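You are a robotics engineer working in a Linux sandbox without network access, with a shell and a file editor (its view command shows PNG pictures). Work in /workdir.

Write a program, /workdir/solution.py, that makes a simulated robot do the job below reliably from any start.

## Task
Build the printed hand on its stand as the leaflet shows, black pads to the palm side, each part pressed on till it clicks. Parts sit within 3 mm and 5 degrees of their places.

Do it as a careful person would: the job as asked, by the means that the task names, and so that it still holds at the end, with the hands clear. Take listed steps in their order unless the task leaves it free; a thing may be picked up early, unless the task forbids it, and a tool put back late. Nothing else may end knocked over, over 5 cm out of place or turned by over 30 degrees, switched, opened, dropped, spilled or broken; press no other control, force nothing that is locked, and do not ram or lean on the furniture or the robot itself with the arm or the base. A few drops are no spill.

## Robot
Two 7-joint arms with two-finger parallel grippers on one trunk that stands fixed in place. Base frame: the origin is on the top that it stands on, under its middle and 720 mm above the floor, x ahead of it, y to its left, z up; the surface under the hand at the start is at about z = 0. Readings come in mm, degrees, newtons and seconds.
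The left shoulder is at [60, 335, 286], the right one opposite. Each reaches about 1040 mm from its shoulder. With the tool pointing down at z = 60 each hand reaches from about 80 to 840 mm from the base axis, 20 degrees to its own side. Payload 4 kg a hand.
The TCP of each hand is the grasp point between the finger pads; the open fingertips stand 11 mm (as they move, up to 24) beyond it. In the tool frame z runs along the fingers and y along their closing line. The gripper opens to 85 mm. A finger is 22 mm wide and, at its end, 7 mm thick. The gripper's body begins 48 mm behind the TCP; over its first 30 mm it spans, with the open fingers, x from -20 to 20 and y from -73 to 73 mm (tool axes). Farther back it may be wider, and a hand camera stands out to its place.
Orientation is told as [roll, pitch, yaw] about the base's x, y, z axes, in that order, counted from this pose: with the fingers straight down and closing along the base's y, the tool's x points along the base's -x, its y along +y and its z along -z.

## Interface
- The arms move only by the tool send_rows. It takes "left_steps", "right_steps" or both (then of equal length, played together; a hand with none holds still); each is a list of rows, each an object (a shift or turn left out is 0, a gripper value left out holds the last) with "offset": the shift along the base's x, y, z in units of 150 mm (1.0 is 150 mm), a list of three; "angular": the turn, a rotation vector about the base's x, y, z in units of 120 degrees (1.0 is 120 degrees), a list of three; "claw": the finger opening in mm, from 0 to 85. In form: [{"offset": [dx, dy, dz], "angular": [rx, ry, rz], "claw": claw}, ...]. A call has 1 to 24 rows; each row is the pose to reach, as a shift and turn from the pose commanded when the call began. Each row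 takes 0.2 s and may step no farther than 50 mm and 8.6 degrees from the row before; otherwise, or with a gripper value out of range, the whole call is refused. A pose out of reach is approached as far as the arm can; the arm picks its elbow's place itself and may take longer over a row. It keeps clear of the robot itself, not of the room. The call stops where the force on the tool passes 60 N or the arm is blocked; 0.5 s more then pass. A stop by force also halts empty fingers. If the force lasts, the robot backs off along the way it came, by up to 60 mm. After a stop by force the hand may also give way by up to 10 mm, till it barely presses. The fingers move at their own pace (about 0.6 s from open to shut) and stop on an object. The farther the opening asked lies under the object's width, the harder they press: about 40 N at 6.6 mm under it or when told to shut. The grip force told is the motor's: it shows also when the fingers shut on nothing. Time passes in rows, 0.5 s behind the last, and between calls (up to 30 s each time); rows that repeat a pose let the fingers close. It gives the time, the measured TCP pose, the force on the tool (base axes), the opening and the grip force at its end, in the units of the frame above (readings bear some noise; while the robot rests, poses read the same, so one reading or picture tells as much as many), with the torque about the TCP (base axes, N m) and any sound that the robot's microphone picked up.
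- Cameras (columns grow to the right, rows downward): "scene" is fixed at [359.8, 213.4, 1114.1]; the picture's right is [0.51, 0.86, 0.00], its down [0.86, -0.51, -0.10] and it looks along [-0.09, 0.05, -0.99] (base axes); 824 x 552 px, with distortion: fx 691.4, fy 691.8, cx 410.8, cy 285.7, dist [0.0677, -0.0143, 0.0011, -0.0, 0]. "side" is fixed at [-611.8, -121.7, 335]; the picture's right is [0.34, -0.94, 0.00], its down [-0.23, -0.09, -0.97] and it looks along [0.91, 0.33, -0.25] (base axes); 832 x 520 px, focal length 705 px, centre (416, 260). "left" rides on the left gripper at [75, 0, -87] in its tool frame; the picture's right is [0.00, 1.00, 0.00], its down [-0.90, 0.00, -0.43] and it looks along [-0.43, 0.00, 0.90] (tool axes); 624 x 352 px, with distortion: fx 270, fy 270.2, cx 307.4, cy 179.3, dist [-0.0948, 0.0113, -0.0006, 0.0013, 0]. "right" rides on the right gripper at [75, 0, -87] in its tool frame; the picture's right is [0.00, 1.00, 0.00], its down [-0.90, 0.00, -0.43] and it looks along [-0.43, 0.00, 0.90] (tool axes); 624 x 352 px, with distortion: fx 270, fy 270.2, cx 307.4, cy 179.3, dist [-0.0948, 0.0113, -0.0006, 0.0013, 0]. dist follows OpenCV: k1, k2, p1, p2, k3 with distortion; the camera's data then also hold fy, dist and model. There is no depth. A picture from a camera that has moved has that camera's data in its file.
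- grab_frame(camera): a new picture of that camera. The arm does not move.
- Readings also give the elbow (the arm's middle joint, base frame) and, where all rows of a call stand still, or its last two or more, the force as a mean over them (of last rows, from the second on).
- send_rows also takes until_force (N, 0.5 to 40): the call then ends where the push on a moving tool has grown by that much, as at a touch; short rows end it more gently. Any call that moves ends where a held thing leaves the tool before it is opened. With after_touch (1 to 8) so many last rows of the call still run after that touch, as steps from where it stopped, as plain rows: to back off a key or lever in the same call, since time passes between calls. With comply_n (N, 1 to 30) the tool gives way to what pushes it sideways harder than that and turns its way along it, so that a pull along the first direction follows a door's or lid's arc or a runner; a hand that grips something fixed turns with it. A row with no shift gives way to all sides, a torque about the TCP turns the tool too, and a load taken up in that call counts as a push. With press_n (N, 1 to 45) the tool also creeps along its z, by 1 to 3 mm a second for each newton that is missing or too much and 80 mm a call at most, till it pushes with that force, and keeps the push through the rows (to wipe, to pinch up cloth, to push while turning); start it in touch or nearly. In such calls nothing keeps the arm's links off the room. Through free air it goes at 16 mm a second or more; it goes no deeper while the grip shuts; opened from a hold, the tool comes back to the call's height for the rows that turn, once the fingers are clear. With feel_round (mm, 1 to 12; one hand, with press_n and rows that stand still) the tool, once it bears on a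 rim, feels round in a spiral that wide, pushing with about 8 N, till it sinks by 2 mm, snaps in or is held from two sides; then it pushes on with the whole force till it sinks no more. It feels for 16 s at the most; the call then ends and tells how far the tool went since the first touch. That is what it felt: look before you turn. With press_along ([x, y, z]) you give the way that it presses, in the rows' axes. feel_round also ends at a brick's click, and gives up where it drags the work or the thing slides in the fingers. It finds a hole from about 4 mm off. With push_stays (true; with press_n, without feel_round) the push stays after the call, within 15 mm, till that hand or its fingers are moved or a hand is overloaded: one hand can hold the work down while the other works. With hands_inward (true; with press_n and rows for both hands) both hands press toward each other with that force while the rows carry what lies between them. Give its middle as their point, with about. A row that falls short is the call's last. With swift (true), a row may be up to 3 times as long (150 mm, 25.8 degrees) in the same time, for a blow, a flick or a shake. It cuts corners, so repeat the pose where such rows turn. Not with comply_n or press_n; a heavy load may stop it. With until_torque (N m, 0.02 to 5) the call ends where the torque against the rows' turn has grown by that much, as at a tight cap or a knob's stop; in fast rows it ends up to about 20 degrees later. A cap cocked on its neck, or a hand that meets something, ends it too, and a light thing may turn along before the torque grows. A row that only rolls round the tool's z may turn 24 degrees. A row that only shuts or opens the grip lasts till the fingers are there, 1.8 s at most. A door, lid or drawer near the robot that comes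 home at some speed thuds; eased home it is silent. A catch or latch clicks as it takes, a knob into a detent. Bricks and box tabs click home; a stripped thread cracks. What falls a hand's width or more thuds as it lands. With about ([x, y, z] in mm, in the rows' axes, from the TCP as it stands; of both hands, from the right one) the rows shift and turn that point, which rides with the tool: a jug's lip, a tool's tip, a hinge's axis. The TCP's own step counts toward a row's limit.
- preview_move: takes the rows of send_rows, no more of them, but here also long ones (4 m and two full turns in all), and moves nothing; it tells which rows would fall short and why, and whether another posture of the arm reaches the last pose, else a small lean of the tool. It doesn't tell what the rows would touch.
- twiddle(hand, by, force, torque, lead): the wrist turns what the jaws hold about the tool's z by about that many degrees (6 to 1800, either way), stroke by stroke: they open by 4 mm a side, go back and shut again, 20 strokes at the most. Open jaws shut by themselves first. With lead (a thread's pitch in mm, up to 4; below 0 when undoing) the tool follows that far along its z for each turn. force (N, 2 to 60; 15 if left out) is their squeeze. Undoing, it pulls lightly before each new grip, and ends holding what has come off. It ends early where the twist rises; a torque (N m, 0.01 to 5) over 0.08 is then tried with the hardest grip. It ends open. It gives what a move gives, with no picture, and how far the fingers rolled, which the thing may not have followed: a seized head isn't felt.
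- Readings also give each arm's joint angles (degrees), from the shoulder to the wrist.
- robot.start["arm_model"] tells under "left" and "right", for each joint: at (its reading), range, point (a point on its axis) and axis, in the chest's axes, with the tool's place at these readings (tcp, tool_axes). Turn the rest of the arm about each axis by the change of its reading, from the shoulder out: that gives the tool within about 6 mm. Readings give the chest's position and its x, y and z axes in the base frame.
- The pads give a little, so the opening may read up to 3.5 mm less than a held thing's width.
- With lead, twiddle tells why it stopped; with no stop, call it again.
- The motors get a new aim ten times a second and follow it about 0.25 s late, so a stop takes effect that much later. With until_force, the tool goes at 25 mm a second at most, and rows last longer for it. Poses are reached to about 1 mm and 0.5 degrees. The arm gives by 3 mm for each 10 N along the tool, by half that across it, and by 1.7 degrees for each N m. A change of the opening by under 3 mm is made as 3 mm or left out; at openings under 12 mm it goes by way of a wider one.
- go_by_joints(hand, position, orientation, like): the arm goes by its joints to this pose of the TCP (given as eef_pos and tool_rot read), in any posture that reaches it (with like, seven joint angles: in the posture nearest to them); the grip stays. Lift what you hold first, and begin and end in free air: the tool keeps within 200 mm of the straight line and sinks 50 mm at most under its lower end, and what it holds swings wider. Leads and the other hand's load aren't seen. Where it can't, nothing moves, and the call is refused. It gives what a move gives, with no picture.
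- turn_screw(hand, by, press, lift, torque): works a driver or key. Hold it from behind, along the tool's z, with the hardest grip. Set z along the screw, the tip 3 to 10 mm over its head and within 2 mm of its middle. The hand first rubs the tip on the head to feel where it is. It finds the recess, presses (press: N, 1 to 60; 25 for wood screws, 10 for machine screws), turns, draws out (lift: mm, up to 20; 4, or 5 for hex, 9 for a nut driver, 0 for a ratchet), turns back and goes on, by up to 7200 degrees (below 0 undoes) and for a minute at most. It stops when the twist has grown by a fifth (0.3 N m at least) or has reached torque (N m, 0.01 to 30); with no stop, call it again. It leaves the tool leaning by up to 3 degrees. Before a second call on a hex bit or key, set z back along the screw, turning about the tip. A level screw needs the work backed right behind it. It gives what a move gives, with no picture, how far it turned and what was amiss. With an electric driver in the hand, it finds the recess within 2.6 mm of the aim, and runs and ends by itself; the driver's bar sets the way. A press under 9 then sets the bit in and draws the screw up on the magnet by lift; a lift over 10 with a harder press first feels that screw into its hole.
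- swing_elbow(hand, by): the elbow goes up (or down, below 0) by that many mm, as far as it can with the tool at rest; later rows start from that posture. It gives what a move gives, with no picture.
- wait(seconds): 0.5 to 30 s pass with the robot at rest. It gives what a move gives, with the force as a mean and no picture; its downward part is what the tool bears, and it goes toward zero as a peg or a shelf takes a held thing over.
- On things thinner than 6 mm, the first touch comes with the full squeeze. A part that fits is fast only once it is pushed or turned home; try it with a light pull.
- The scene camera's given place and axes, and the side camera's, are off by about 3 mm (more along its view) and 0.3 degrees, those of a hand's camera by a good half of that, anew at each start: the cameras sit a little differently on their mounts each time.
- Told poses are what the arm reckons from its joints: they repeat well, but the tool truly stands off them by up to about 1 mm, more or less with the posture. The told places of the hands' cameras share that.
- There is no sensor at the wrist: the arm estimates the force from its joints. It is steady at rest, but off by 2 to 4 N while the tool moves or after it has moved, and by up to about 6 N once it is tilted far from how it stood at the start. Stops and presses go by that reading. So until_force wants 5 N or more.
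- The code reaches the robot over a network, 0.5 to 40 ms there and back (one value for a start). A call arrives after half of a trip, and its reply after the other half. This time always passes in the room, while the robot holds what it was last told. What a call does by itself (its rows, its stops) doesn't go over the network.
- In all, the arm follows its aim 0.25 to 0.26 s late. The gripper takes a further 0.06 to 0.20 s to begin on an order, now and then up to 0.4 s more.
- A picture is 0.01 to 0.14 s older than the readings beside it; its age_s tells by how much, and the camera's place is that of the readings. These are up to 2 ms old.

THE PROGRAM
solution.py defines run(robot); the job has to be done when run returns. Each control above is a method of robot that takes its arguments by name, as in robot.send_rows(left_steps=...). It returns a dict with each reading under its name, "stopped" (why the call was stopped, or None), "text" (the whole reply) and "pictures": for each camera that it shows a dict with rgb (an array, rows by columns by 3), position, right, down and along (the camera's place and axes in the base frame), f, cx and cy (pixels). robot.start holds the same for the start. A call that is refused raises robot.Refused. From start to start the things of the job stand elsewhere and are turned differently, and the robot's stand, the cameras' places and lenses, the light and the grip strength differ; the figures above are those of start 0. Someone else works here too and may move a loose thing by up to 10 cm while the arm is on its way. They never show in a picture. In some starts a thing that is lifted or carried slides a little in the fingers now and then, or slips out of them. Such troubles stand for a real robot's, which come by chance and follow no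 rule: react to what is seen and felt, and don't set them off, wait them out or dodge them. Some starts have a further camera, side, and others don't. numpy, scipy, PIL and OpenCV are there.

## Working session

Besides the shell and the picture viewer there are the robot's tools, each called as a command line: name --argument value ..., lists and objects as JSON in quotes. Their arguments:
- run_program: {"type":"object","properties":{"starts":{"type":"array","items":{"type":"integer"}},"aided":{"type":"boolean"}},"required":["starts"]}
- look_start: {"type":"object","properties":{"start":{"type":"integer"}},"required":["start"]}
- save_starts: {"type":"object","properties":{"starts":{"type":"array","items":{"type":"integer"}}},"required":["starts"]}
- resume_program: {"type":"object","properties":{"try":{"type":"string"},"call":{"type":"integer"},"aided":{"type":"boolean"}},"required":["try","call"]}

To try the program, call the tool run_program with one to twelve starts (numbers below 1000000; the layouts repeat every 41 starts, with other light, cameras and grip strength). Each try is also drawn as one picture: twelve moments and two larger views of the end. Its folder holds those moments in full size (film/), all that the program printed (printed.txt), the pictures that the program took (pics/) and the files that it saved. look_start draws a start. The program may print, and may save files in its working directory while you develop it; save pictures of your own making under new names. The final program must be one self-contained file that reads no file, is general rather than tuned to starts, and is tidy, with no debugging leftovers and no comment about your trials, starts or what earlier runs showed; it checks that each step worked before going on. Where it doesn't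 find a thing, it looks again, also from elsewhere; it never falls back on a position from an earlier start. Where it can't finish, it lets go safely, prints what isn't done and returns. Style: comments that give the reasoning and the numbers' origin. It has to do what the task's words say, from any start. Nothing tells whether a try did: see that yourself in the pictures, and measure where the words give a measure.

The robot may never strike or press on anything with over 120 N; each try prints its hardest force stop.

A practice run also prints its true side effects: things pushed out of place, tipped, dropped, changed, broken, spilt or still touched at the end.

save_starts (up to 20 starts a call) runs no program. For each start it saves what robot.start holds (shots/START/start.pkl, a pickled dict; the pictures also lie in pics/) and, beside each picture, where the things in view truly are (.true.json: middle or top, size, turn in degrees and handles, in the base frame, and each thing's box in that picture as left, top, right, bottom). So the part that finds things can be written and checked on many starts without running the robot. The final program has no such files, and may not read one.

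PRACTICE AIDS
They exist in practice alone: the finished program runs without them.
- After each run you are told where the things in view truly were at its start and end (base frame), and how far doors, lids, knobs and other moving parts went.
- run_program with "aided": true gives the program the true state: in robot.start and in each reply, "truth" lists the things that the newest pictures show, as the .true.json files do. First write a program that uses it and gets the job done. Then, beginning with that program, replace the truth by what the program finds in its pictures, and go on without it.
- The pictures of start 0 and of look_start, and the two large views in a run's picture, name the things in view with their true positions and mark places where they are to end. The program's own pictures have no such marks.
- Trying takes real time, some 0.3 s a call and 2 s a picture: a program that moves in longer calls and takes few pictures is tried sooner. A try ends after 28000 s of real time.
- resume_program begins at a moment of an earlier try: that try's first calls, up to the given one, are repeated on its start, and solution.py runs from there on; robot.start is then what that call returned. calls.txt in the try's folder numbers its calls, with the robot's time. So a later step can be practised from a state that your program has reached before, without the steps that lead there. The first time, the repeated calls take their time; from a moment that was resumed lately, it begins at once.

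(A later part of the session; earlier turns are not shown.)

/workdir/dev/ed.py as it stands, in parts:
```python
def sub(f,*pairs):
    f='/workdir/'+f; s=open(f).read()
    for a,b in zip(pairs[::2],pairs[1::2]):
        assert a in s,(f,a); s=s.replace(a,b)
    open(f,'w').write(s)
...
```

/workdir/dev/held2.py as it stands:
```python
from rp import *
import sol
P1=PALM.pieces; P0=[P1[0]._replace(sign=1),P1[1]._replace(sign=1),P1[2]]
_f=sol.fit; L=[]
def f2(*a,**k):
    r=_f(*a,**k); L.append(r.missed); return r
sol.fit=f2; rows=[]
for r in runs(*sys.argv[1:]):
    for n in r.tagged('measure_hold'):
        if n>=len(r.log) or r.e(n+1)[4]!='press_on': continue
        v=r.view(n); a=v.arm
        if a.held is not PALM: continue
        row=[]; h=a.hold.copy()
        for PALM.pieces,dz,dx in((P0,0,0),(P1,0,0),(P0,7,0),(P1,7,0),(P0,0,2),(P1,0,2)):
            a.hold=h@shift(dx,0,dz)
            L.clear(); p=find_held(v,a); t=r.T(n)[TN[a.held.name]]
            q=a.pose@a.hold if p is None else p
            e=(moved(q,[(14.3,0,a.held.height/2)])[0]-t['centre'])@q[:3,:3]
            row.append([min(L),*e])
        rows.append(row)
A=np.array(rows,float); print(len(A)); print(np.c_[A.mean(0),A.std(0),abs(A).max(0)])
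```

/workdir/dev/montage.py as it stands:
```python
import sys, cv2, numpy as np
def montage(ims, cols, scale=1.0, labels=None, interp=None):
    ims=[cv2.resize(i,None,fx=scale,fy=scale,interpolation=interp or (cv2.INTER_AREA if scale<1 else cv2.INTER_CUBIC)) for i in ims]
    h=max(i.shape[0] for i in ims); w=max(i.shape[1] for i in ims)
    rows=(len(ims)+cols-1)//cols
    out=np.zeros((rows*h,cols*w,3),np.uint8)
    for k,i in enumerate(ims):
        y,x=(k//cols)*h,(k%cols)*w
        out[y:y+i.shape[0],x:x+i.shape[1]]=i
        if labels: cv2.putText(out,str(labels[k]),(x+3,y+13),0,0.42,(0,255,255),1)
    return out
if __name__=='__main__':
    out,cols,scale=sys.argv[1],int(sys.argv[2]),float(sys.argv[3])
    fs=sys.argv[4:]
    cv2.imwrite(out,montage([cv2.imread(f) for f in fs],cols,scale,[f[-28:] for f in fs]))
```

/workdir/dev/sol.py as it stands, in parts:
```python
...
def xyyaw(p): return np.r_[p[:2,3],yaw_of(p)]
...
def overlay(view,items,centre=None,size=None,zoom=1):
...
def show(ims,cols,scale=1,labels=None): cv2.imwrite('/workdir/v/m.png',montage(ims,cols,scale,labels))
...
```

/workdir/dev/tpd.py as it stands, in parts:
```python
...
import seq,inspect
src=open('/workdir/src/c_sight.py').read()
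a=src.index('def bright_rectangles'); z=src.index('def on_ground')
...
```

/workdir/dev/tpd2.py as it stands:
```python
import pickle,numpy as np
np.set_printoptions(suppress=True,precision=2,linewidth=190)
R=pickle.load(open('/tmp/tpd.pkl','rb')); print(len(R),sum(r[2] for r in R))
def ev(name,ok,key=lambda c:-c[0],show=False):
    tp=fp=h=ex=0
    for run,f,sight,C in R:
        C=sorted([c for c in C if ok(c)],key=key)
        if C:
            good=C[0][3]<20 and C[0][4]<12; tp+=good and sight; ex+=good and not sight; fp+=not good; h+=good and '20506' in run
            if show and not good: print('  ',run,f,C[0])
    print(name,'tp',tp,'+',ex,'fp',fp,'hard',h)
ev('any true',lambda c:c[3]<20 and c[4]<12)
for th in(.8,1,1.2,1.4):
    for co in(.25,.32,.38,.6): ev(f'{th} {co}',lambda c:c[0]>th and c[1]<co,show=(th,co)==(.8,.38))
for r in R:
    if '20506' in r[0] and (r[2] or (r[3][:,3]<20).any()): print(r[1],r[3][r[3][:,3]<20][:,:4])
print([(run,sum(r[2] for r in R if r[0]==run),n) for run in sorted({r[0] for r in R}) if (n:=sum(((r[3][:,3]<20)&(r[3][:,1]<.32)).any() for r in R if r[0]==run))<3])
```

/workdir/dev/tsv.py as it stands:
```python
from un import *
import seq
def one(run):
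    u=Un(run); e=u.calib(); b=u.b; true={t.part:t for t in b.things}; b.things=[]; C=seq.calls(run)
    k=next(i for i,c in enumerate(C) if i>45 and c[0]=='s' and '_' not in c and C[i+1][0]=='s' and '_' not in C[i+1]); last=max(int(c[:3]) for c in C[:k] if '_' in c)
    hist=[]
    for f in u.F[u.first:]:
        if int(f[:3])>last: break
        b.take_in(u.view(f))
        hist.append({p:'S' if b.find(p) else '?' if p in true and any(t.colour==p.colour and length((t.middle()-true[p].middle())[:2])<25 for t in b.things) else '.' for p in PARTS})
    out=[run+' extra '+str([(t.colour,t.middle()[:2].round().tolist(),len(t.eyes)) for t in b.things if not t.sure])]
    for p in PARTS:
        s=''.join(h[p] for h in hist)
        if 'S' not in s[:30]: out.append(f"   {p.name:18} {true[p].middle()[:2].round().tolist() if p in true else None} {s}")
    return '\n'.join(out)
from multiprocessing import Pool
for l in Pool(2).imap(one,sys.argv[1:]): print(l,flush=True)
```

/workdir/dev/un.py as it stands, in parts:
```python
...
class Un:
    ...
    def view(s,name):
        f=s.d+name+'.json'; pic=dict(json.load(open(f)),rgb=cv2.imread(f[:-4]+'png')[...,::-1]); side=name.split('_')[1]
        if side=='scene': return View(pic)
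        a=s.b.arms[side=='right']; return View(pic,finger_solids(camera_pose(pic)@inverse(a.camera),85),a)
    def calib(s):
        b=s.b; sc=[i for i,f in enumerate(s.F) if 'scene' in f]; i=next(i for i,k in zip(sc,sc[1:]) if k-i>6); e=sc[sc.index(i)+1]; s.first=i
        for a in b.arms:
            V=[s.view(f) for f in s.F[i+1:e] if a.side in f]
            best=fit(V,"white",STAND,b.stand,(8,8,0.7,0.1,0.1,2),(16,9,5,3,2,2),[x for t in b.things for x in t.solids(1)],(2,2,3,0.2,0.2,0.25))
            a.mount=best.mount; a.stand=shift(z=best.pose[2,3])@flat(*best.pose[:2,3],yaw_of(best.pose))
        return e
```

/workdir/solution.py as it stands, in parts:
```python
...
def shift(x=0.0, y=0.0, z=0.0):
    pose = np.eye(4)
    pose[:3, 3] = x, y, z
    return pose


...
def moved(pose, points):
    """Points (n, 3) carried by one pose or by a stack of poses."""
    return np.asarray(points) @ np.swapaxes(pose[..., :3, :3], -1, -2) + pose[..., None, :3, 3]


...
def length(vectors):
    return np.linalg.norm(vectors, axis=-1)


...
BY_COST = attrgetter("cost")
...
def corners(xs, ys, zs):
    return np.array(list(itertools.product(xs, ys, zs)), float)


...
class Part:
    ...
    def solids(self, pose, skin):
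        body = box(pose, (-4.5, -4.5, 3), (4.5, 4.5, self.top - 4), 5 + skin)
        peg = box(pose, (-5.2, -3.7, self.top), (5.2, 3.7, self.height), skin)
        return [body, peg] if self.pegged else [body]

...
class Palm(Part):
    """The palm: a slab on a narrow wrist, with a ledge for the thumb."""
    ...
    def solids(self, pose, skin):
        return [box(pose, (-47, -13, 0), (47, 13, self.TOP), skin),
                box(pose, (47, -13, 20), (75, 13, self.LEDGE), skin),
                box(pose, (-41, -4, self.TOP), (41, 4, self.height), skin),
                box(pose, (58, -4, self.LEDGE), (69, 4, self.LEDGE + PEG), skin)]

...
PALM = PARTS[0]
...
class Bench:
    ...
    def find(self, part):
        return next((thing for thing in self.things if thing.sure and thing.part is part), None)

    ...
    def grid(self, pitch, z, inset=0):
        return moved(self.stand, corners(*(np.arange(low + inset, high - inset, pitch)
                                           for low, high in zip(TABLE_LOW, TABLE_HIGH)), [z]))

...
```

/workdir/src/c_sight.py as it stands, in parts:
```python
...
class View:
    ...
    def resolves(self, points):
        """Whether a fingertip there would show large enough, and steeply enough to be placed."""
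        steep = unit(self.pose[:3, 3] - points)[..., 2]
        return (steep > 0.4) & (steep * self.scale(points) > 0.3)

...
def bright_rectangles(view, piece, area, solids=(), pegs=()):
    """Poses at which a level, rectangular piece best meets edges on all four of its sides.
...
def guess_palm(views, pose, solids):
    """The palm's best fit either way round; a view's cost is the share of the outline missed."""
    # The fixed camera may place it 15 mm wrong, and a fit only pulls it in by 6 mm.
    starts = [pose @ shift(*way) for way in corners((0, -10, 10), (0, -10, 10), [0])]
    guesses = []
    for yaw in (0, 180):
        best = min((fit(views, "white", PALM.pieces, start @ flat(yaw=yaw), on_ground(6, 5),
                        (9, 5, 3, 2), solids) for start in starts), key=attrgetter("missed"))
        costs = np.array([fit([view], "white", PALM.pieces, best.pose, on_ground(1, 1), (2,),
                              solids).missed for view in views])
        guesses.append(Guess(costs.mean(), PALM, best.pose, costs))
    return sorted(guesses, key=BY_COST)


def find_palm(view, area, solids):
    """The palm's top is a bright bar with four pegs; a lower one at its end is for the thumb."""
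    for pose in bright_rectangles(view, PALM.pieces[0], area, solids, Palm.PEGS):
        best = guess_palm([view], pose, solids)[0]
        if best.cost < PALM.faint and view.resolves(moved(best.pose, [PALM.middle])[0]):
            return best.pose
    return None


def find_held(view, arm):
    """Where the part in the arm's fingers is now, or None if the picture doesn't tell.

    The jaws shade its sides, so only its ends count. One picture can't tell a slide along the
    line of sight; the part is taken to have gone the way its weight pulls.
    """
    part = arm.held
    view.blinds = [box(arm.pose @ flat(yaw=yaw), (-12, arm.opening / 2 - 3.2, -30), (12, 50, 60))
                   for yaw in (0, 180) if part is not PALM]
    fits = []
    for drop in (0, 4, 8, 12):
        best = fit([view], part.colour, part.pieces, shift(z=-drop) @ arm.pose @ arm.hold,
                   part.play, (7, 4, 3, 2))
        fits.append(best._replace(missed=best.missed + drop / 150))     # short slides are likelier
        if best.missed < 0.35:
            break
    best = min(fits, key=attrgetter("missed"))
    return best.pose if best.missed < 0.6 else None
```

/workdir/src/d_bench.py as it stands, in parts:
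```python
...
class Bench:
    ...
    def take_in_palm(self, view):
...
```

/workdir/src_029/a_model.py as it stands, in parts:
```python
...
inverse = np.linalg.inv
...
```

```bash
cd /workdir/dev && export OMP_NUM_THREADS=1 OPENBLAS_NUM_THREADS=1 && python held.py '015*' '018*' '021*' | tail -8; python - <<'E'
from ed import *
sub('src/c_sight.py','''        if best.missed < 0.35:
            break
''','','''best.pose if best.missed < 0.6 else None''','''best.pose if best.missed < part.faint else None''')
E
python held2.py '015*' '016*' '017*' '018*' '021*' & python held.py '015*' '018*' '021*' | tail -8; wait
```

```text
021_4105 424 orange fingertip [0.82 0.36 0.35] [-1.81 -0.18 -3.2 ] 0
021_4107 388 yellow fingertip [0.2] [ 2.22 -0.07 -1.14] 0
021_4111 218 short yellow link [0.29] [ 0.72  0.77 -2.51] 0
021_4120 201 long yellow link [0.66 0.8  0.86 0.9 ] [ 0.48  0.18 -0.4 ] 0
021_4120 350 short blue link [0.24] [ 0.93  0.61 -2.54] 0
021_4125 318 short green link [0.52 0.8  0.76 0.92] [ 0.21 -0.37  3.27] 1
021_4137 418 blue fingertip [0.31] [ 2.51  0.88 -3.52] 1
421 none 8.0 missed [0.32 0.49 0.55] sd [1.   0.52 0.97]
36
[[ 0.25  0.47 -0.3  -0.34  0.06  0.7   0.69  0.47  0.39  2.05  1.86  1.41]
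 [ 0.11  0.63 -0.17 -0.26  0.04  0.84  0.72  0.47  0.25  2.99  1.64  1.01]
 [ 0.25  0.45 -0.3   0.3   0.06  0.71  0.69  2.11  0.39  2.06  1.87  7.4 ]
 [ 0.11  0.47 -0.16 -0.22  0.03  0.64  0.72  0.48  0.16  2.06  1.63  1.1 ]
 [ 0.25  0.81 -0.28 -0.39  0.06  1.02  0.66  0.47  0.39  3.9   1.75  1.57]
 [ 0.11  0.7  -0.17 -0.37  0.03  0.75  0.72  0.45  0.19  2.75  1.64  1.18]]
021_4105 424 orange fingertip [0.82 0.36 0.35 0.33] [-1.81 -0.18 -3.2 ] 0
021_4107 388 yellow fingertip [0.2  0.2  0.8  0.83] [ 2.22 -0.07 -1.14] 0
021_4111 218 short yellow link [0.29 0.29 0.73 0.74] [ 0.72  0.77 -2.51] 0
021_4120 201 long yellow link [0.66 0.8  0.86 0.9 ] [ 0.48  0.18 -0.4 ] 0
021_4120 350 short blue link [0.24 0.25 0.46 0.79] [ 0.93  0.61 -2.54] 0
021_4125 318 short green link [0.52 0.8  0.76 0.92] [ 0.21 -0.37  3.27] 1
021_4137 418 blue fingertip [0.31 0.31 0.31 0.78] [ 2.51  0.88 -3.52] 1
421 none 8.0 missed [0.31 0.49 0.55] sd [1.01 0.52 0.98]
```

```bash
cd /workdir/dev && export OMP_NUM_THREADS=1 OPENBLAS_NUM_THREADS=1 && tail -18 ../src/c_sight.py && sed -i 's/for th in(.8,1,1.2,1.4)/for th in(.8,)/; s/for co in(.25,.32,.38,.6)/for co in(.25,.3,.35)/; s/(.8,.38)/(.8,.35)/; s/and c\[1\]<co,show/and c[1]<co and c[5],show/' tpd2.py && python tpd.py; python tpd2.py
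```

```text
def find_held(view, arm):
    """Where the part in the arm's fingers is now, or None if the picture doesn't tell.

    The jaws shade its sides, so only its ends count. One picture can't tell a slide along the
    line of sight; the part is taken to have gone the way its weight pulls.
    """
    part = arm.held
    view.blinds = [box(arm.pose @ flat(yaw=yaw), (-12, arm.opening / 2 - 3.2, -30), (12, 50, 60))
                   for yaw in (0, 180) if part is not PALM]
    fits = []
    for drop in (0, 4, 8, 12):
        best = fit([view], part.colour, part.pieces, shift(z=-drop) @ arm.pose @ arm.hold,
                   part.play, (7, 4, 3, 2))
        fits.append(best._replace(missed=best.missed + drop / 150))     # short slides are likelier
    best = min(fits, key=attrgetter("missed"))
    return best.pose if best.missed < part.faint else None
Still running in the background as job /tmp/bash_jobs.1000/c2ef17ca7323 (pid 4570).
```

```bash
tail -n +19 /tmp/bash_jobs.1000/c2ef17ca7323/stdout; cat /tmp/bash_jobs.1000/c2ef17ca7323/stderr
```

```text
713 295
any true tp 274 + 15 fp 0 hard 10
0.8 0.25 tp 254 + 10 fp 0 hard 5
0.8 0.3 tp 262 + 10 fp 2 hard 5
   020_start4133 055_right [   0.98    0.31    0.    171.01   79.97    1.      0.    247.61 -174.95  -45.03]
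   027_start16419 026_left [  1.05   0.3    0.    28.13   0.61   1.     0.   245.6  224.68 173.39]
   027_start16440 073_left [  1.46   0.25   0.    23.59   0.28   1.     1.   364.15 352.93 -55.72]
   028_start20506 122_scene [  1.2    0.29   0.   377.29  66.48   1.     1.   520.01 521.4   55.52]
0.8 0.35 tp 263 + 11 fp 4 hard 5
075_right [[1.14 0.25 0.   2.08]]
078_right [[1.14 0.15 0.   0.08]]
084_left [[1.05 0.18 0.   1.45]]
116_left [[0.99 0.21 0.   0.84]]
124_left [[1.47 0.24 0.   2.52]]
133_left [[1.34 0.47 0.   3.19]]
167_left [[1.14 0.12 0.   0.41]]
180_right [[0.97 0.39 0.   2.21]]
190_left [[1.39 0.41 0.   3.09]]
221_left [[1.1  0.21 0.   0.37]]
[('019_start75', np.int64(4), np.int64(2)), ('020_start4108', np.int64(4), np.int64(2)), ('020_start4128', np.int64(3), np.int64(1)), ('020_start4137', np.int64(5), np.int64(1)), ('028_start20534', np.int64(5), np.int64(2))]
```

```bash
cd /workdir/dev && export OMP_NUM_THREADS=1 OPENBLAS_NUM_THREADS=1 && python - <<'E'
from ed import *
sub('src/c_sight.py','''    # The fixed camera may place it 15 mm wrong, and a fit only pulls it in by 6 mm.
    starts = [pose @ shift(*way) for way in corners((0, -10, 10), (0, -10, 10), [0])]
''','''    # It may have been placed 15 mm wrong, or a whole peg along; a fit only pulls it in by 6 mm.
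    starts = [pose @ shift(*way) for way in corners((0, -12, 12, -24, 24), (0, -10, 10), [0])]
''','''        if best.cost < PALM.faint and view.resolves(moved(best.pose, [PALM.middle])[0]):
''','''        # Other things with a row of dots, such as the robot's own hands, miss 30 % or more.
        if best.cost < 0.26 and view.resolves(moved(best.pose, [PALM.middle])[0]):
''')
E
cat > t06e.py <<'E'
from un import *
ims=[];L=[]
for run,f in(('020_start4133','055_right'),('027_start16419','026_left'),('027_start16440','073_left'),('028_start20506','122_scene')):
    u=Un(run); e=u.calib(); b=u.b; t=b.find(PALM); S=b.solids(0,[t]); v=u.view(f); t0=time.time()
    G=[guess_palm([v],p,S)[0] for p in bright_rectangles(v,PALM.pieces[0],b.grid(100,0,40),S,Palm.PEGS)]
    print(run,f,[(round(float(g.cost),2),round(length((g.pose-t.pose)[:2,3]))) for g in G],time.time()-t0); g=min(G,key=BY_COST)
    ims.append(overlay(v,[(PALM.pieces,g.pose,(0,0,255))],moved(g.pose,[PALM.middle])[0],150,2)); L.append(f)
show(ims,4,1,L)
E
python t06e.py; python tsv.py 028_start20534 027_start16423 029_start20506 027_start16440; python build.py; awk 'length>100' ../solution.py | wc -l
```

```text
020_start4133 055_right [(0.36, 1), (0.3, 174)] 3.649472713470459
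027_start16419 026_left [(0.54, 95), (0.3, 28)] 2.321697950363159
027_start16440 073_left [(0.13, 1)] 1.503227949142456
028_start20506 122_scene [(0.29, 377), (0.46, 381), (0.71, 401)] 2.5320792198181152
028_start20534 extra []
027_start16423 extra []
   palm               [465.0, 563.0] ????????????????????????????????????????????SSSSSSSSSSSSSSSSSSSS
029_start20506 extra [('orange', [386.0, 67.0], 2), ('yellow', [407.0, -5.0], 1), ('green', [404.0, 180.0], 3), ('orange', [217.0, -291.0], 2), ('red', [262.0, -360.0], 2)]
   orange fingertip   [386.0, 67.0] ???????????.....??????????.????????????
027_start16440 extra [('yellow', [200.0, 134.0], 0), ('red', [274.0, 161.0], 0)]
1905 lines
0
```

View /workdir/v/m.png

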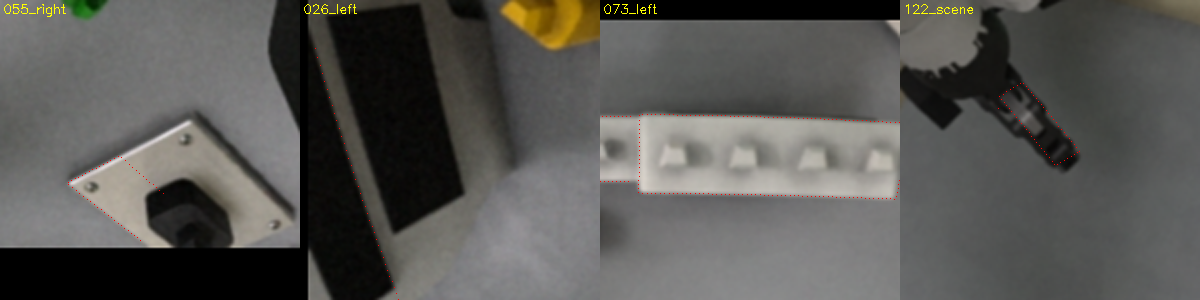

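```bash
cd /workdir/dev && export OMP_NUM_THREADS=1 OPENBLAS_NUM_THREADS=1 && cat > t06f.py <<'E'
from un import *
import sol
u=Un(sys.argv[1]); e=u.calib(); b=u.b; t=b.find(PALM); b.things.remove(t)
g0=sol.guess_palm
def gp(v,p,s):
    G=g0(v,p,s); print('   ',f,len(v),[(g.costs,xyyaw(inverse(t.pose)@g.pose).round()) for g in G]); return G
sol.guess_palm=gp
for f in u.F[u.first:]:
    b.take_in_palm(u.view(f))
    if b.find(PALM): break
E
python t06f.py 027_start16423 | sed 's/array//g'
```

```text
    013_scene 1 [(([0.16]), ([ 6., 14.,  0.])), (([0.4]), ([   5.,   10., -176.]))]
    033_right 1 [(([0.11]), ([ 0., -0., -0.])), (([0.24]), ([  -0.,   -0., -180.]))]
    108_left 2 [(([0.14, 0.22]), ([ 1., -2.,  1.])), (([0.28, 0.19]), ([   1.,   -2., -180.]))]
    163_right 3 [(([0.14, 0.21, 0.17]), ([ 1., -2.,  1.])), (([0.28, 0.19, 0.4 ]), ([   1.,   -2., -180.]))]
```

run_program --starts '[28706,24623,24633,24640,24619,24610,24608,24626,24605,24618]'

```text
start 28706: the program ran to its end; ended at 1136 s after 499 calls; force stops 0; side effects: none; picture: runs/030_start28706/film.png
truly, at the start (base frame, mm): white palm middle [175.0, 375.0, 47.0], turned -58.0 degrees; long yellow link middle [303.0, -302.0, 21.0], turned -16.0 degrees; long green link middle [292.0, 250.0, 25.0], turned 29.0 degrees; long blue link middle [274.0, -122.0, 26.0], turned -158.0 degrees; long orange link middle [153.0, -440.0, 24.0], turned 35.0 degrees; red thumb link middle [235.0, -76.0, 22.0], turned 163.0 degrees; short yellow link middle [409.0, -8.0, 16.0], turned -170.0 degrees; short green link middle [293.0, 183.0, 18.0], turned -65.0 degrees; short blue link middle [432.0, -297.0, 19.0], turned -177.0 degrees; short orange link middle [217.0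, -290.0, 18.0], turned 31.0 degrees; red thumb tip middle [261.0, -362.0, 15.0], turned -52.0 degrees; yellow fingertip middle [222.0, -147.0, 12.0], turned -100.0 degrees; green fingertip middle [403.0, 181.0, 13.0], turned 28.0 degrees; blue fingertip middle [374.0, 255.0, 13.0], turned -69.0 degrees; orange fingertip middle [386.0, 67.0, 13.0], turned 49.0 degrees; leaflet middle [549.0, 52.0, 133.0], turned -90.0 degrees
truly, at the end (base frame, mm): white palm middle [267.0, 36.0, 73.0], turned -90.0 degrees; long yellow link middle [267.0, 85.0, 131.0], turned -90.0 degrees; long green link middle [267.0, 62.0, 135.0], turned -90.0 degrees; long blue link middle [267.0, 38.0, 136.0], turned -90.0 degrees; long orange link middle [267.0, 15.0, 134.0], turned -90.0 degrees; red thumb link middle [267.0, -14.0, 88.0], turned -90.0 degrees; short yellow link middle [267.0, 85.0, 157.0], turned -90.0 degrees; short green link middle [267.0, 62.0, 167.0], turned -90.0 degrees; short blue link middle [269.0, 0.0, 17.0], turned -112.0 degrees; short orange link middle [267.0, 15.0, 166.0], turned -90.0 degrees; red thumb tip middle [267.0, -14.0, 115.0], turned -90.0 degrees; yellow fingertip middle [222.0, -147.0, 12.0], turned -100.0 degrees; green fingertip middle [403.0, 181.0, 13.0], turned 28.0 degrees; blue fingertip middle [374.0, 255.0, 13.0], turned -69.0 degrees; orange fingertip middle [386.0, 67.0, 13.0], turned 49.0 degrees
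Setback: stopped (left hand): the held thing left the tool; the commanded pose is now the measured one.
Setback: stopped (right hand): the held thing left the tool; the commanded pose is now the measured one.
Stopped: the short blue link isn't to be found.
Not pressed on: short blue link, yellow fingertip, orange fingertip, green fingertip, blue fingertip.

start 24623: the program ran to its end; ended at 1189 s after 567 calls; force stops 0; side effects: none; picture: runs/030_start24623/film.png
truly, at the start (base frame, mm): white palm middle [475.0, 553.0, 47.0], turned -45.0 degrees; long yellow link middle [-18.0, 142.0, 21.0], turned 35.0 degrees; long green link middle [419.0, 382.0, 25.0], turned -15.0 degrees; long blue link middle [383.0, 183.0, 26.0], turned -86.0 degrees; long orange link middle [176.0, 106.0, 24.0], turned -119.0 degrees; red thumb link middle [645.0, 330.0, 22.0], turned 22.0 degrees; short yellow link middle [380.0, 356.0, 16.0], turned 120.0 degrees; short green link middle [211.0, -35.0, 18.0], turned 64.0 degrees; short blue link middle [145.0, 319.0, 19.0], turned 36.0 degrees; short orange link middle [165.0, 158.0, 18.0], turned 154.0 degrees; red thumb tip middle [40.0, 75.0, 15.0], turned 179.0 degrees; yellow fingertip middle [91.0, -142.0, 12.0], turned -87.0 degrees; green fingertip middle [380.0, 275.0, 13.0], turned -52.0 degrees; blue fingertip middle [202.0, 308.0, 13.0], turned -32.0 degrees; orange fingertip middle [432.0, 309.0, 13.0], turned -5.0 degrees; leaflet middle [481.0, 77.0, 133.0], turned -137.0 degrees
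truly, at the end (base frame, mm): white palm middle [285.0, 190.0, 73.0], turned -135.0 degrees; long yellow link middle [320.0, 225.0, 131.0], turned -135.0 degrees; long green link middle [303.0, 208.0, 135.0], turned -135.0 degrees; long blue link middle [287.0, 192.0, 136.0], turned -135.0 degrees; long orange link middle [270.0, 175.0, 134.0], turned -135.0 degrees; red thumb link middle [250.0, 155.0, 88.0], turned -135.0 degrees; short yellow link middle [320.0, 225.0, 157.0], turned -136.0 degrees; short green link middle [303.0, 208.0, 167.0], turned -135.0 degrees; short blue link middle [287.0, 192.0, 171.0], turned -134.0 degrees; short orange link middle [270.0, 175.0, 166.0], turned -135.0 degrees; red thumb tip middle [250.0, 155.0, 115.0], turned -135.0 degrees; yellow fingertip middle [320.0, 225.0, 174.0], turned -135.0 degrees; green fingertip middle [303.0, 208.0, 188.0], turned -135.0 degrees; blue fingertip middle [287.0, 192.0, 193.0], turned -135.0 degrees; orange fingertip middle [270.0, 175.0, 186.0], turned -135.0 degrees; leaflet middle [481.0, 77.0, 133.0], turned -137.0 degrees
Setback: stopped (right hand): the held thing left the tool; the commanded pose is now the measured one.
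Setback: stopped (right hand): the held thing left the tool; the commanded pose is now the measured one.
Setback: stopped in row 4 (left hand): the held thing left the tool; the commanded pose is now the measured one.
Setback: stopped (right hand): the held thing left the tool; the commanded pose is now the measured one.
The hand is built.

start 24633: the program ran to its end; ended at 947 s after 472 calls; force stops 0; side effects: none; picture: runs/030_start24633/film.png
truly, at the start (base frame, mm): white palm middle [197.0, -21.0, 47.0], turned -125.0 degrees; long yellow link middle [425.0, -579.0, 21.0], turned 129.0 degrees; long green link middle [210.0, -95.0, 25.0], turned 67.0 degrees; long blue link middle [375.0, -343.0, 26.0], turned -7.0 degrees; long orange link middle [589.0, -472.0, 24.0], turned 21.0 degrees; red thumb link middle [250.0, -389.0, 22.0], turned -26.0 degrees; short yellow link middle [211.0, -361.0, 16.0], turned 119.0 degrees; short green link middle [467.0, -298.0, 18.0], turned -95.0 degrees; short blue link middle [277.0, -533.0, 19.0], turned -164.0 degrees; short orange link middle [513.0, -546.0, 18.0], turned 111.0 degrees; red thumb tip middle [406.0, -247.0, 15.0], turned 115.0 degrees; yellow fingertip middle [361.0, -429.0, 12.0], turned -64.0 degrees; green fingertip middle [114.0, -192.0, 13.0], turned -74.0 degrees; blue fingertip middle [75.0, 13.0, 13.0], turned 139.0 degrees; orange fingertip middle [62.0, -84.0, 13.0], turned -15.0 degrees; leaflet middle [528.0, -156.0, 133.0], turned -49.0 degrees
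truly, at the end (base frame, mm): white palm middle [305.0, -281.0, 73.0], turned -45.0 degrees; long yellow link middle [270.0, -246.0, 131.0], turned -44.0 degrees; long green link middle [287.0, -262.0, 135.0], turned -45.0 degrees; long blue link middle [303.0, -279.0, 136.0], turned -44.0 degrees; long orange link middle [320.0, -296.0, 134.0], turned -45.0 degrees; red thumb link middle [340.0, -316.0, 88.0], turned -45.0 degrees; short yellow link middle [270.0, -246.0, 157.0], turned -45.0 degrees; short green link middle [287.0, -262.0, 167.0], turned -45.0 degrees; short blue link middle [303.0, -279.0, 171.0], turned -46.0 degrees; short orange link middle [320.0, -296.0, 166.0], turned -45.0 degrees; red thumb tip middle [340.0, -316.0, 115.0], turned -45.0 degrees; yellow fingertip middle [270.0, -246.0, 174.0], turned -45.0 degrees; green fingertip middle [287.0, -262.0, 188.0], turned -45.0 degrees; blue fingertip middle [303.0, -279.0, 193.0], turned -46.0 degrees; orange fingertip middle [320.0, -296.0, 186.0], turned -46.0 degrees
Setback: stopped (left hand): the held thing left the tool; the commanded pose is now the measured one.
The hand is built.

start 24640: the program ran to its end; ended at 986 s after 464 calls; force stops 0; side effects: none; picture: runs/030_start24640/film.png
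truly, at the start (base frame, mm): white palm middle [369.0, 345.0, 47.0], turned 124.0 degrees; long yellow link middle [185.0, 123.0, 21.0], turned -115.0 degrees; long green link middle [282.0, 210.0, 25.0], turned 66.0 degrees; long blue link middle [64.0, -167.0, 26.0], turned 99.0 degrees; long orange link middle [253.0, -172.0, 24.0], turned 142.0 degrees; red thumb link middle [259.0, 148.0, 22.0], turned -132.0 degrees; short yellow link middle [298.0, 377.0, 16.0], turned -180.0 degrees; short green link middle [254.0, -52.0, 18.0], turned 72.0 degrees; short blue link middle [178.0, 84.0, 19.0], turned 83.0 degrees; short orange link middle [179.0, 44.0, 18.0], turned -81.0 degrees; red thumb tip middle [279.0, -225.0, 15.0], turned -85.0 degrees; yellow fingertip middle [369.0, -391.0, 12.0], turned 57.0 degrees; green fingertip middle [356.0, -173.0, 13.0], turned 81.0 degrees; blue fingertip middle [175.0, 355.0, 13.0], turned 30.0 degrees; orange fingertip middle [235.0, 205.0, 13.0], turned 18.0 degrees; leaflet middle [548.0, 143.0, 133.0], turned -94.0 degrees
truly, at the end (base frame, mm): white palm middle [267.0, 36.0, 73.0], turned -90.0 degrees; long yellow link middle [267.0, 85.0, 131.0], turned -90.0 degrees; long green link middle [267.0, 62.0, 135.0], turned -90.0 degrees; long blue link middle [267.0, 38.0, 136.0], turned -90.0 degrees; long orange link middle [267.0, 15.0, 134.0], turned -90.0 degrees; red thumb link middle [267.0, -14.0, 88.0], turned -90.0 degrees; short yellow link middle [267.0, 85.0, 157.0], turned -90.0 degrees; short green link middle [267.0, 62.0, 167.0], turned -91.0 degrees; short blue link middle [267.0, 38.0, 171.0], turned -90.0 degrees; short orange link middle [267.0, 15.0, 166.0], turned -91.0 degrees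; red thumb tip middle [267.0, -14.0, 115.0], turned -90.0 degrees; yellow fingertip middle [267.0, 85.0, 174.0], turned -90.0 degrees; green fingertip middle [267.0, 62.0, 188.0], turned -91.0 degrees; blue fingertip middle [267.0, 38.0, 193.0], turned -90.0 degrees; orange fingertip middle [267.0, 15.0, 186.0], turned -90.0 degrees
The hand is built.

start 24619: the program ran to its end; ended at 997 s after 478 calls; force stops 0; side effects: none; picture: runs/030_start24619/film.png
truly, at the start (base frame, mm): white palm middle [264.0, 251.0, 47.0], turned -6.0 degrees; long yellow link middle [279.0, 196.0, 21.0], turned 46.0 degrees; long green link middle [200.0, 23.0, 25.0], turned -138.0 degrees; long blue link middle [273.0, 104.0, 26.0], turned -97.0 degrees; long orange link middle [134.0, -413.0, 24.0], turned 169.0 degrees; red thumb link middle [353.0, 99.0, 22.0], turned 57.0 degrees; short yellow link middle [10.0, 265.0, 16.0], turned -161.0 degrees; short green link middle [217.0, -238.0, 18.0], turned 41.0 degrees; short blue link middle [79.0, -37.0, 19.0], turned 97.0 degrees; short orange link middle [124.0, -125.0, 18.0], turned 138.0 degrees; red thumb tip middle [217.0, -32.0, 15.0], turned -140.0 degrees; yellow fingertip middle [293.0, -146.0, 12.0], turned -92.0 degrees; green fingertip middle [261.0, 320.0, 13.0], turned 3.0 degrees; blue fingertip middle [26.0, 173.0, 13.0], turned 24.0 degrees; orange fingertip middle [141.0, 175.0, 13.0], turned 60.0 degrees; leaflet middle [505.0, 105.0, 133.0], turned -97.0 degrees
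truly, at the end (base frame, mm): white palm middle [217.0, 86.0, 73.0], turned -90.0 degrees; long yellow link middle [217.0, 135.0, 131.0], turned -90.0 degrees; long green link middle [217.0, 112.0, 135.0], turned -89.0 degrees; long blue link middle [217.0, 88.0, 136.0], turned -90.0 degrees; long orange link middle [217.0, 65.0, 134.0], turned -90.0 degrees; red thumb link middle [217.0, 36.0, 88.0], turned -89.0 degrees; short yellow link middle [217.0, 135.0, 157.0], turned -90.0 degrees; short green link middle [217.0, 112.0, 167.0], turned -89.0 degrees; short blue link middle [217.0, 88.0, 171.0], turned -90.0 degrees; short orange link middle [217.0, 65.0, 166.0], turned -90.0 degrees; red thumb tip middle [217.0, 36.0, 115.0], turned -90.0 degrees; yellow fingertip middle [217.0, 135.0, 174.0], turned -90.0 degrees; green fingertip middle [217.0, 112.0, 188.0], turned -90.0 degrees; blue fingertip middle [217.0, 88.0, 193.0], turned -89.0 degrees; orange fingertip middle [217.0, 65.0, 186.0], turned -91.0 degrees
The hand is built.

start 24610: the program ran to its end; ended at 872 s after 407 calls; force stops 0; side effects: none; picture: runs/030_start24610/film.png
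truly, at the start (base frame, mm): white palm middle [83.0, 692.0, 47.0], turned 10.0 degrees; long yellow link middle [175.0, 318.0, 21.0], turned 52.0 degrees; long green link middle [338.0, 286.0, 25.0], turned -154.0 degrees; long blue link middle [63.0, 164.0, 26.0], turned 39.0 degrees; long orange link middle [300.0, 32.0, 24.0], turned -57.0 degrees; red thumb link middle [143.0, 263.0, 22.0], turned -34.0 degrees; short yellow link middle [295.0, 118.0, 16.0], turned 102.0 degrees; short green link middle [254.0, -14.0, 18.0], turned 100.0 degrees; short blue link middle [259.0, -238.0, 19.0], turned -84.0 degrees; short orange link middle [194.0, 72.0, 18.0], turned 138.0 degrees; red thumb tip middle [214.0, -128.0, 15.0], turned -10.0 degrees; yellow fingertip middle [4.0, 78.0, 12.0], turned -33.0 degrees; green fingertip middle [281.0, 595.0, 13.0], turned 5.0 degrees; blue fingertip middle [127.0, 138.0, 13.0], turned 168.0 degrees; orange fingertip middle [241.0, 61.0, 13.0], turned 163.0 degrees; leaflet middle [510.0, 138.0, 133.0], turned -84.0 degrees
truly, at the end (base frame, mm): white palm middle [217.0, 186.0, 73.0], turned -90.0 degrees; long yellow link middle [217.0, 235.0, 131.0], turned -90.0 degrees; long green link middle [217.0, 212.0, 135.0], turned -90.0 degrees; long blue link middle [217.0, 188.0, 136.0], turned -90.0 degrees; long orange link middle [217.0, 165.0, 134.0], turned -90.0 degrees; red thumb link middle [217.0, 136.0, 88.0], turned -90.0 degrees; short yellow link middle [217.0, 235.0, 157.0], turned -91.0 degrees; short green link middle [217.0, 212.0, 167.0], turned -90.0 degrees; short blue link middle [217.0, 188.0, 171.0], turned -90.0 degrees; short orange link middle [217.0, 165.0, 166.0], turned -90.0 degrees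; red thumb tip middle [217.0, 136.0, 115.0], turned -91.0 degrees; yellow fingertip middle [217.0, 235.0, 174.0], turned -91.0 degrees; green fingertip middle [217.0, 212.0, 188.0], turned -89.0 degrees; blue fingertip middle [217.0, 188.0, 193.0], turned -90.0 degrees; orange fingertip middle [217.0, 165.0, 186.0], turned -90.0 degrees
The hand is built.

start 24608: the program ran to its end; ended at 1192 s after 540 calls; force stops 0; side effects: none; picture: runs/030_start24608/film.png
truly, at the start (base frame, mm): white palm middle [198.0, 704.0, 47.0], turned 118.0 degrees; long yellow link middle [293.0, 362.0, 21.0], turned 126.0 degrees; long green link middle [316.0, 581.0, 25.0], turned 73.0 degrees; long blue link middle [174.0, -126.0, 26.0], turned 62.0 degrees; long orange link middle [394.0, -147.0, 24.0], turned -33.0 degrees; red thumb link middle [344.0, 366.0, 22.0], turned 85.0 degrees; short yellow link middle [214.0, 432.0, 16.0], turned 56.0 degrees; short green link middle [231.0, -233.0, 18.0], turned -52.0 degrees; short blue link middle [251.0, -162.0, 19.0], turned 62.0 degrees; short orange link middle [349.0, 236.0, 18.0], turned 140.0 degrees; red thumb tip middle [316.0, 53.0, 15.0], turned 79.0 degrees; yellow fingertip middle [345.0, 162.0, 12.0], turned 27.0 degrees; green fingertip middle [231.0, 363.0, 13.0], turned -73.0 degrees; blue fingertip middle [334.0, 283.0, 13.0], turned -167.0 degrees; orange fingertip middle [137.0, 411.0, 13.0], turned -52.0 degrees; leaflet middle [499.0, 219.0, 133.0], turned -85.0 degrees
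truly, at the end (base frame, mm): white palm middle [217.0, 236.0, 73.0], turned -90.0 degrees; long yellow link middle [217.0, 285.0, 131.0], turned -90.0 degrees; long green link middle [217.0, 262.0, 135.0], turned -90.0 degrees; long blue link middle [217.0, 238.0, 136.0], turned -90.0 degrees; long orange link middle [217.0, 215.0, 134.0], turned -89.0 degrees; red thumb link middle [217.0, 186.0, 88.0], turned -90.0 degrees; short yellow link middle [217.0, 285.0, 157.0], turned -90.0 degrees; short green link middle [217.0, 262.0, 167.0], turned -90.0 degrees; short blue link middle [217.0, 238.0, 171.0], turned -90.0 degrees; short orange link middle [217.0, 215.0, 166.0], turned -90.0 degrees; red thumb tip middle [217.0, 186.0, 115.0], turned -90.0 degrees; yellow fingertip middle [217.0, 285.0, 174.0], turned -90.0 degrees; green fingertip middle [217.0, 262.0, 188.0], turned -90.0 degrees; blue fingertip middle [217.0, 238.0, 193.0], turned -88.0 degrees; orange fingertip middle [217.0, 215.0, 186.0], turned -89.0 degrees
Setback: stopped (right hand): the held thing left the tool; the commanded pose is now the measured one.
The hand is built.

start 24626: the program ran to its end; ended at 1102 s after 504 calls; force stops 0; side effects: none; picture: runs/030_start24626/film.png
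truly, at the start (base frame, mm): white palm middle [273.0, 470.0, 47.0], turned -55.0 degrees; long yellow link middle [90.0, -196.0, 21.0], turned -116.0 degrees; long green link middle [531.0, 383.0, 25.0], turned -37.0 degrees; long blue link middle [165.0, 81.0, 26.0], turned -34.0 degrees; long orange link middle [128.0, -134.0, 24.0], turned -127.0 degrees; red thumb link middle [353.0, 179.0, 22.0], turned -137.0 degrees; short yellow link middle [218.0, 329.0, 16.0], turned 90.0 degrees; short green link middle [229.0, 32.0, 18.0], turned -75.0 degrees; short blue link middle [13.0, -248.0, 19.0], turned 45.0 degrees; short orange link middle [16.0, -150.0, 18.0], turned -65.0 degrees; red thumb tip middle [-57.0, -123.0, 15.0], turned -155.0 degrees; yellow fingertip middle [-98.0, 16.0, 12.0], turned -149.0 degrees; green fingertip middle [131.0, 241.0, 13.0], turned 42.0 degrees; blue fingertip middle [326.0, 106.0, 13.0], turned -123.0 degrees; orange fingertip middle [155.0, -46.0, 13.0], turned -105.0 degrees; leaflet middle [433.0, -20.0, 133.0], turned -141.0 degrees
truly, at the end (base frame, mm): white palm middle [214.0, 120.0, 73.0], turned -135.0 degrees; long yellow link middle [249.0, 154.0, 131.0], turned -135.0 degrees; long green link middle [232.0, 138.0, 135.0], turned -135.0 degrees; long blue link middle [216.0, 121.0, 136.0], turned -136.0 degrees; long orange link middle [199.0, 105.0, 134.0], turned -135.0 degrees; red thumb link middle [179.0, 85.0, 88.0], turned -135.0 degrees; short yellow link middle [249.0, 154.0, 157.0], turned -136.0 degrees; short green link middle [232.0, 138.0, 167.0], turned -136.0 degrees; short blue link middle [216.0, 121.0, 171.0], turned -136.0 degrees; short orange link middle [199.0, 105.0, 166.0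], turned -135.0 degrees; red thumb tip middle [179.0, 85.0, 115.0], turned -134.0 degrees; yellow fingertip middle [249.0, 154.0, 174.0], turned -135.0 degrees; green fingertip middle [232.0, 138.0, 188.0], turned -136.0 degrees; blue fingertip middle [216.0, 121.0, 193.0], turned -135.0 degrees; orange fingertip middle [199.0, 105.0, 186.0], turned -135.0 degrees; leaflet middle [433.0, -20.0, 133.0], turned -141.0 degrees
The hand is built.

start 24605: the program ran to its end; ended at 912 s after 438 calls; force stops 0; side effects: none; picture: runs/030_start24605/film.png
truly, at the start (base frame, mm): white palm middle [505.0, 181.0, 47.0], turned -114.0 degrees; long yellow link middle [198.0, -267.0, 21.0], turned -15.0 degrees; long green link middle [381.0, -211.0, 25.0], turned 47.0 degrees; long blue link middle [293.0, -408.0, 26.0], turned -62.0 degrees; long orange link middle [372.0, -332.0, 24.0], turned 3.0 degrees; red thumb link middle [235.0, 35.0, 22.0], turned 10.0 degrees; short yellow link middle [122.0, 85.0, 16.0], turned 129.0 degrees; short green link middle [241.0, -474.0, 18.0], turned 119.0 degrees; short blue link middle [265.0, -259.0, 19.0], turned -84.0 degrees; short orange link middle [390.0, -458.0, 18.0], turned -53.0 degrees; red thumb tip middle [215.0, -398.0, 15.0], turned 120.0 degrees; yellow fingertip middle [187.0, -505.0, 12.0], turned -99.0 degrees; green fingertip middle [387.0, -124.0, 13.0], turned 152.0 degrees; blue fingertip middle [194.0, 217.0, 13.0], turned -62.0 degrees; orange fingertip middle [202.0, -350.0, 13.0], turned -93.0 degrees; leaflet middle [540.0, -268.0, 133.0], turned -90.0 degrees
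truly, at the end (base frame, mm): white palm middle [267.0, -164.0, 73.0], turned -89.0 degrees; long yellow link middle [267.0, -115.0, 131.0], turned -90.0 degrees; long green link middle [267.0, -138.0, 135.0], turned -90.0 degrees; long blue link middle [267.0, -162.0, 136.0], turned -89.0 degrees; long orange link middle [267.0, -185.0, 134.0], turned -90.0 degrees; red thumb link middle [268.0, -214.0, 88.0], turned -89.0 degrees; short yellow link middle [267.0, -115.0, 157.0], turned -90.0 degrees; short green link middle [267.0, -138.0, 167.0], turned -90.0 degrees; short blue link middle [267.0, -162.0, 171.0], turned -89.0 degrees; short orange link middle [267.0, -185.0, 166.0], turned -90.0 degrees; red thumb tip middle [268.0, -214.0, 115.0], turned -89.0 degrees; yellow fingertip middle [267.0, -115.0, 174.0], turned -90.0 degrees; green fingertip middle [267.0, -138.0, 188.0], turned -90.0 degrees; blue fingertip middle [267.0, -162.0, 193.0], turned -90.0 degrees; orange fingertip middle [267.0, -185.0, 186.0], turned -90.0 degrees
The hand is built.

start 24618: the program ran to its end; ended at 918 s after 445 calls; force stops 0; side effects: none; picture: runs/030_start24618/film.png
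truly, at the start (base frame, mm): white palm middle [212.0, 613.0, 47.0], turned -165.0 degrees; long yellow link middle [397.0, -152.0, 21.0], turned 48.0 degrees; long green link middle [242.0, 475.0, 25.0], turned -180.0 degrees; long blue link middle [185.0, -210.0, 26.0], turned -78.0 degrees; long orange link middle [281.0, 58.0, 24.0], turned 67.0 degrees; red thumb link middle [64.0, 505.0, 22.0], turned 80.0 degrees; short yellow link middle [234.0, 714.0, 16.0], turned -6.0 degrees; short green link middle [203.0, -25.0, 18.0], turned 169.0 degrees; short blue link middle [181.0, 158.0, 19.0], turned 122.0 degrees; short orange link middle [193.0, 18.0, 18.0], turned -73.0 degrees; red thumb tip middle [234.0, -183.0, 15.0], turned 135.0 degrees; yellow fingertip middle [145.0, -10.0, 12.0], turned 125.0 degrees; green fingertip middle [239.0, 370.0, 13.0], turned 178.0 degrees; blue fingertip middle [340.0, 367.0, 13.0], turned 24.0 degrees; orange fingertip middle [111.0, 232.0, 13.0], turned 105.0 degrees; leaflet middle [514.0, 282.0, 133.0], turned -86.0 degrees
truly, at the end (base frame, mm): white palm middle [267.0, 236.0, 73.0], turned -90.0 degrees; long yellow link middle [267.0, 285.0, 131.0], turned -90.0 degrees; long green link middle [267.0, 262.0, 135.0], turned -90.0 degrees; long blue link middle [267.0, 238.0, 136.0], turned -90.0 degrees; long orange link middle [267.0, 215.0, 134.0], turned -91.0 degrees; red thumb link middle [267.0, 186.0, 88.0], turned -90.0 degrees; short yellow link middle [267.0, 285.0, 157.0], turned -90.0 degrees; short green link middle [267.0, 262.0, 167.0], turned -90.0 degrees; short blue link middle [267.0, 238.0, 171.0], turned -91.0 degrees; short orange link middle [267.0, 215.0, 166.0], turned -90.0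 degrees; red thumb tip middle [267.0, 186.0, 115.0], turned -90.0 degrees; yellow fingertip middle [267.0, 285.0, 174.0], turned -90.0 degrees; green fingertip middle [267.0, 262.0, 188.0], turned -90.0 degrees; blue fingertip middle [267.0, 238.0, 193.0], turned -91.0 degrees; orange fingertip middle [267.0, 215.0, 186.0], turned -90.0 degrees
Setback: stopped (left hand): the held thing left the tool; the commanded pose is now the measured one.
The hand is built.
```

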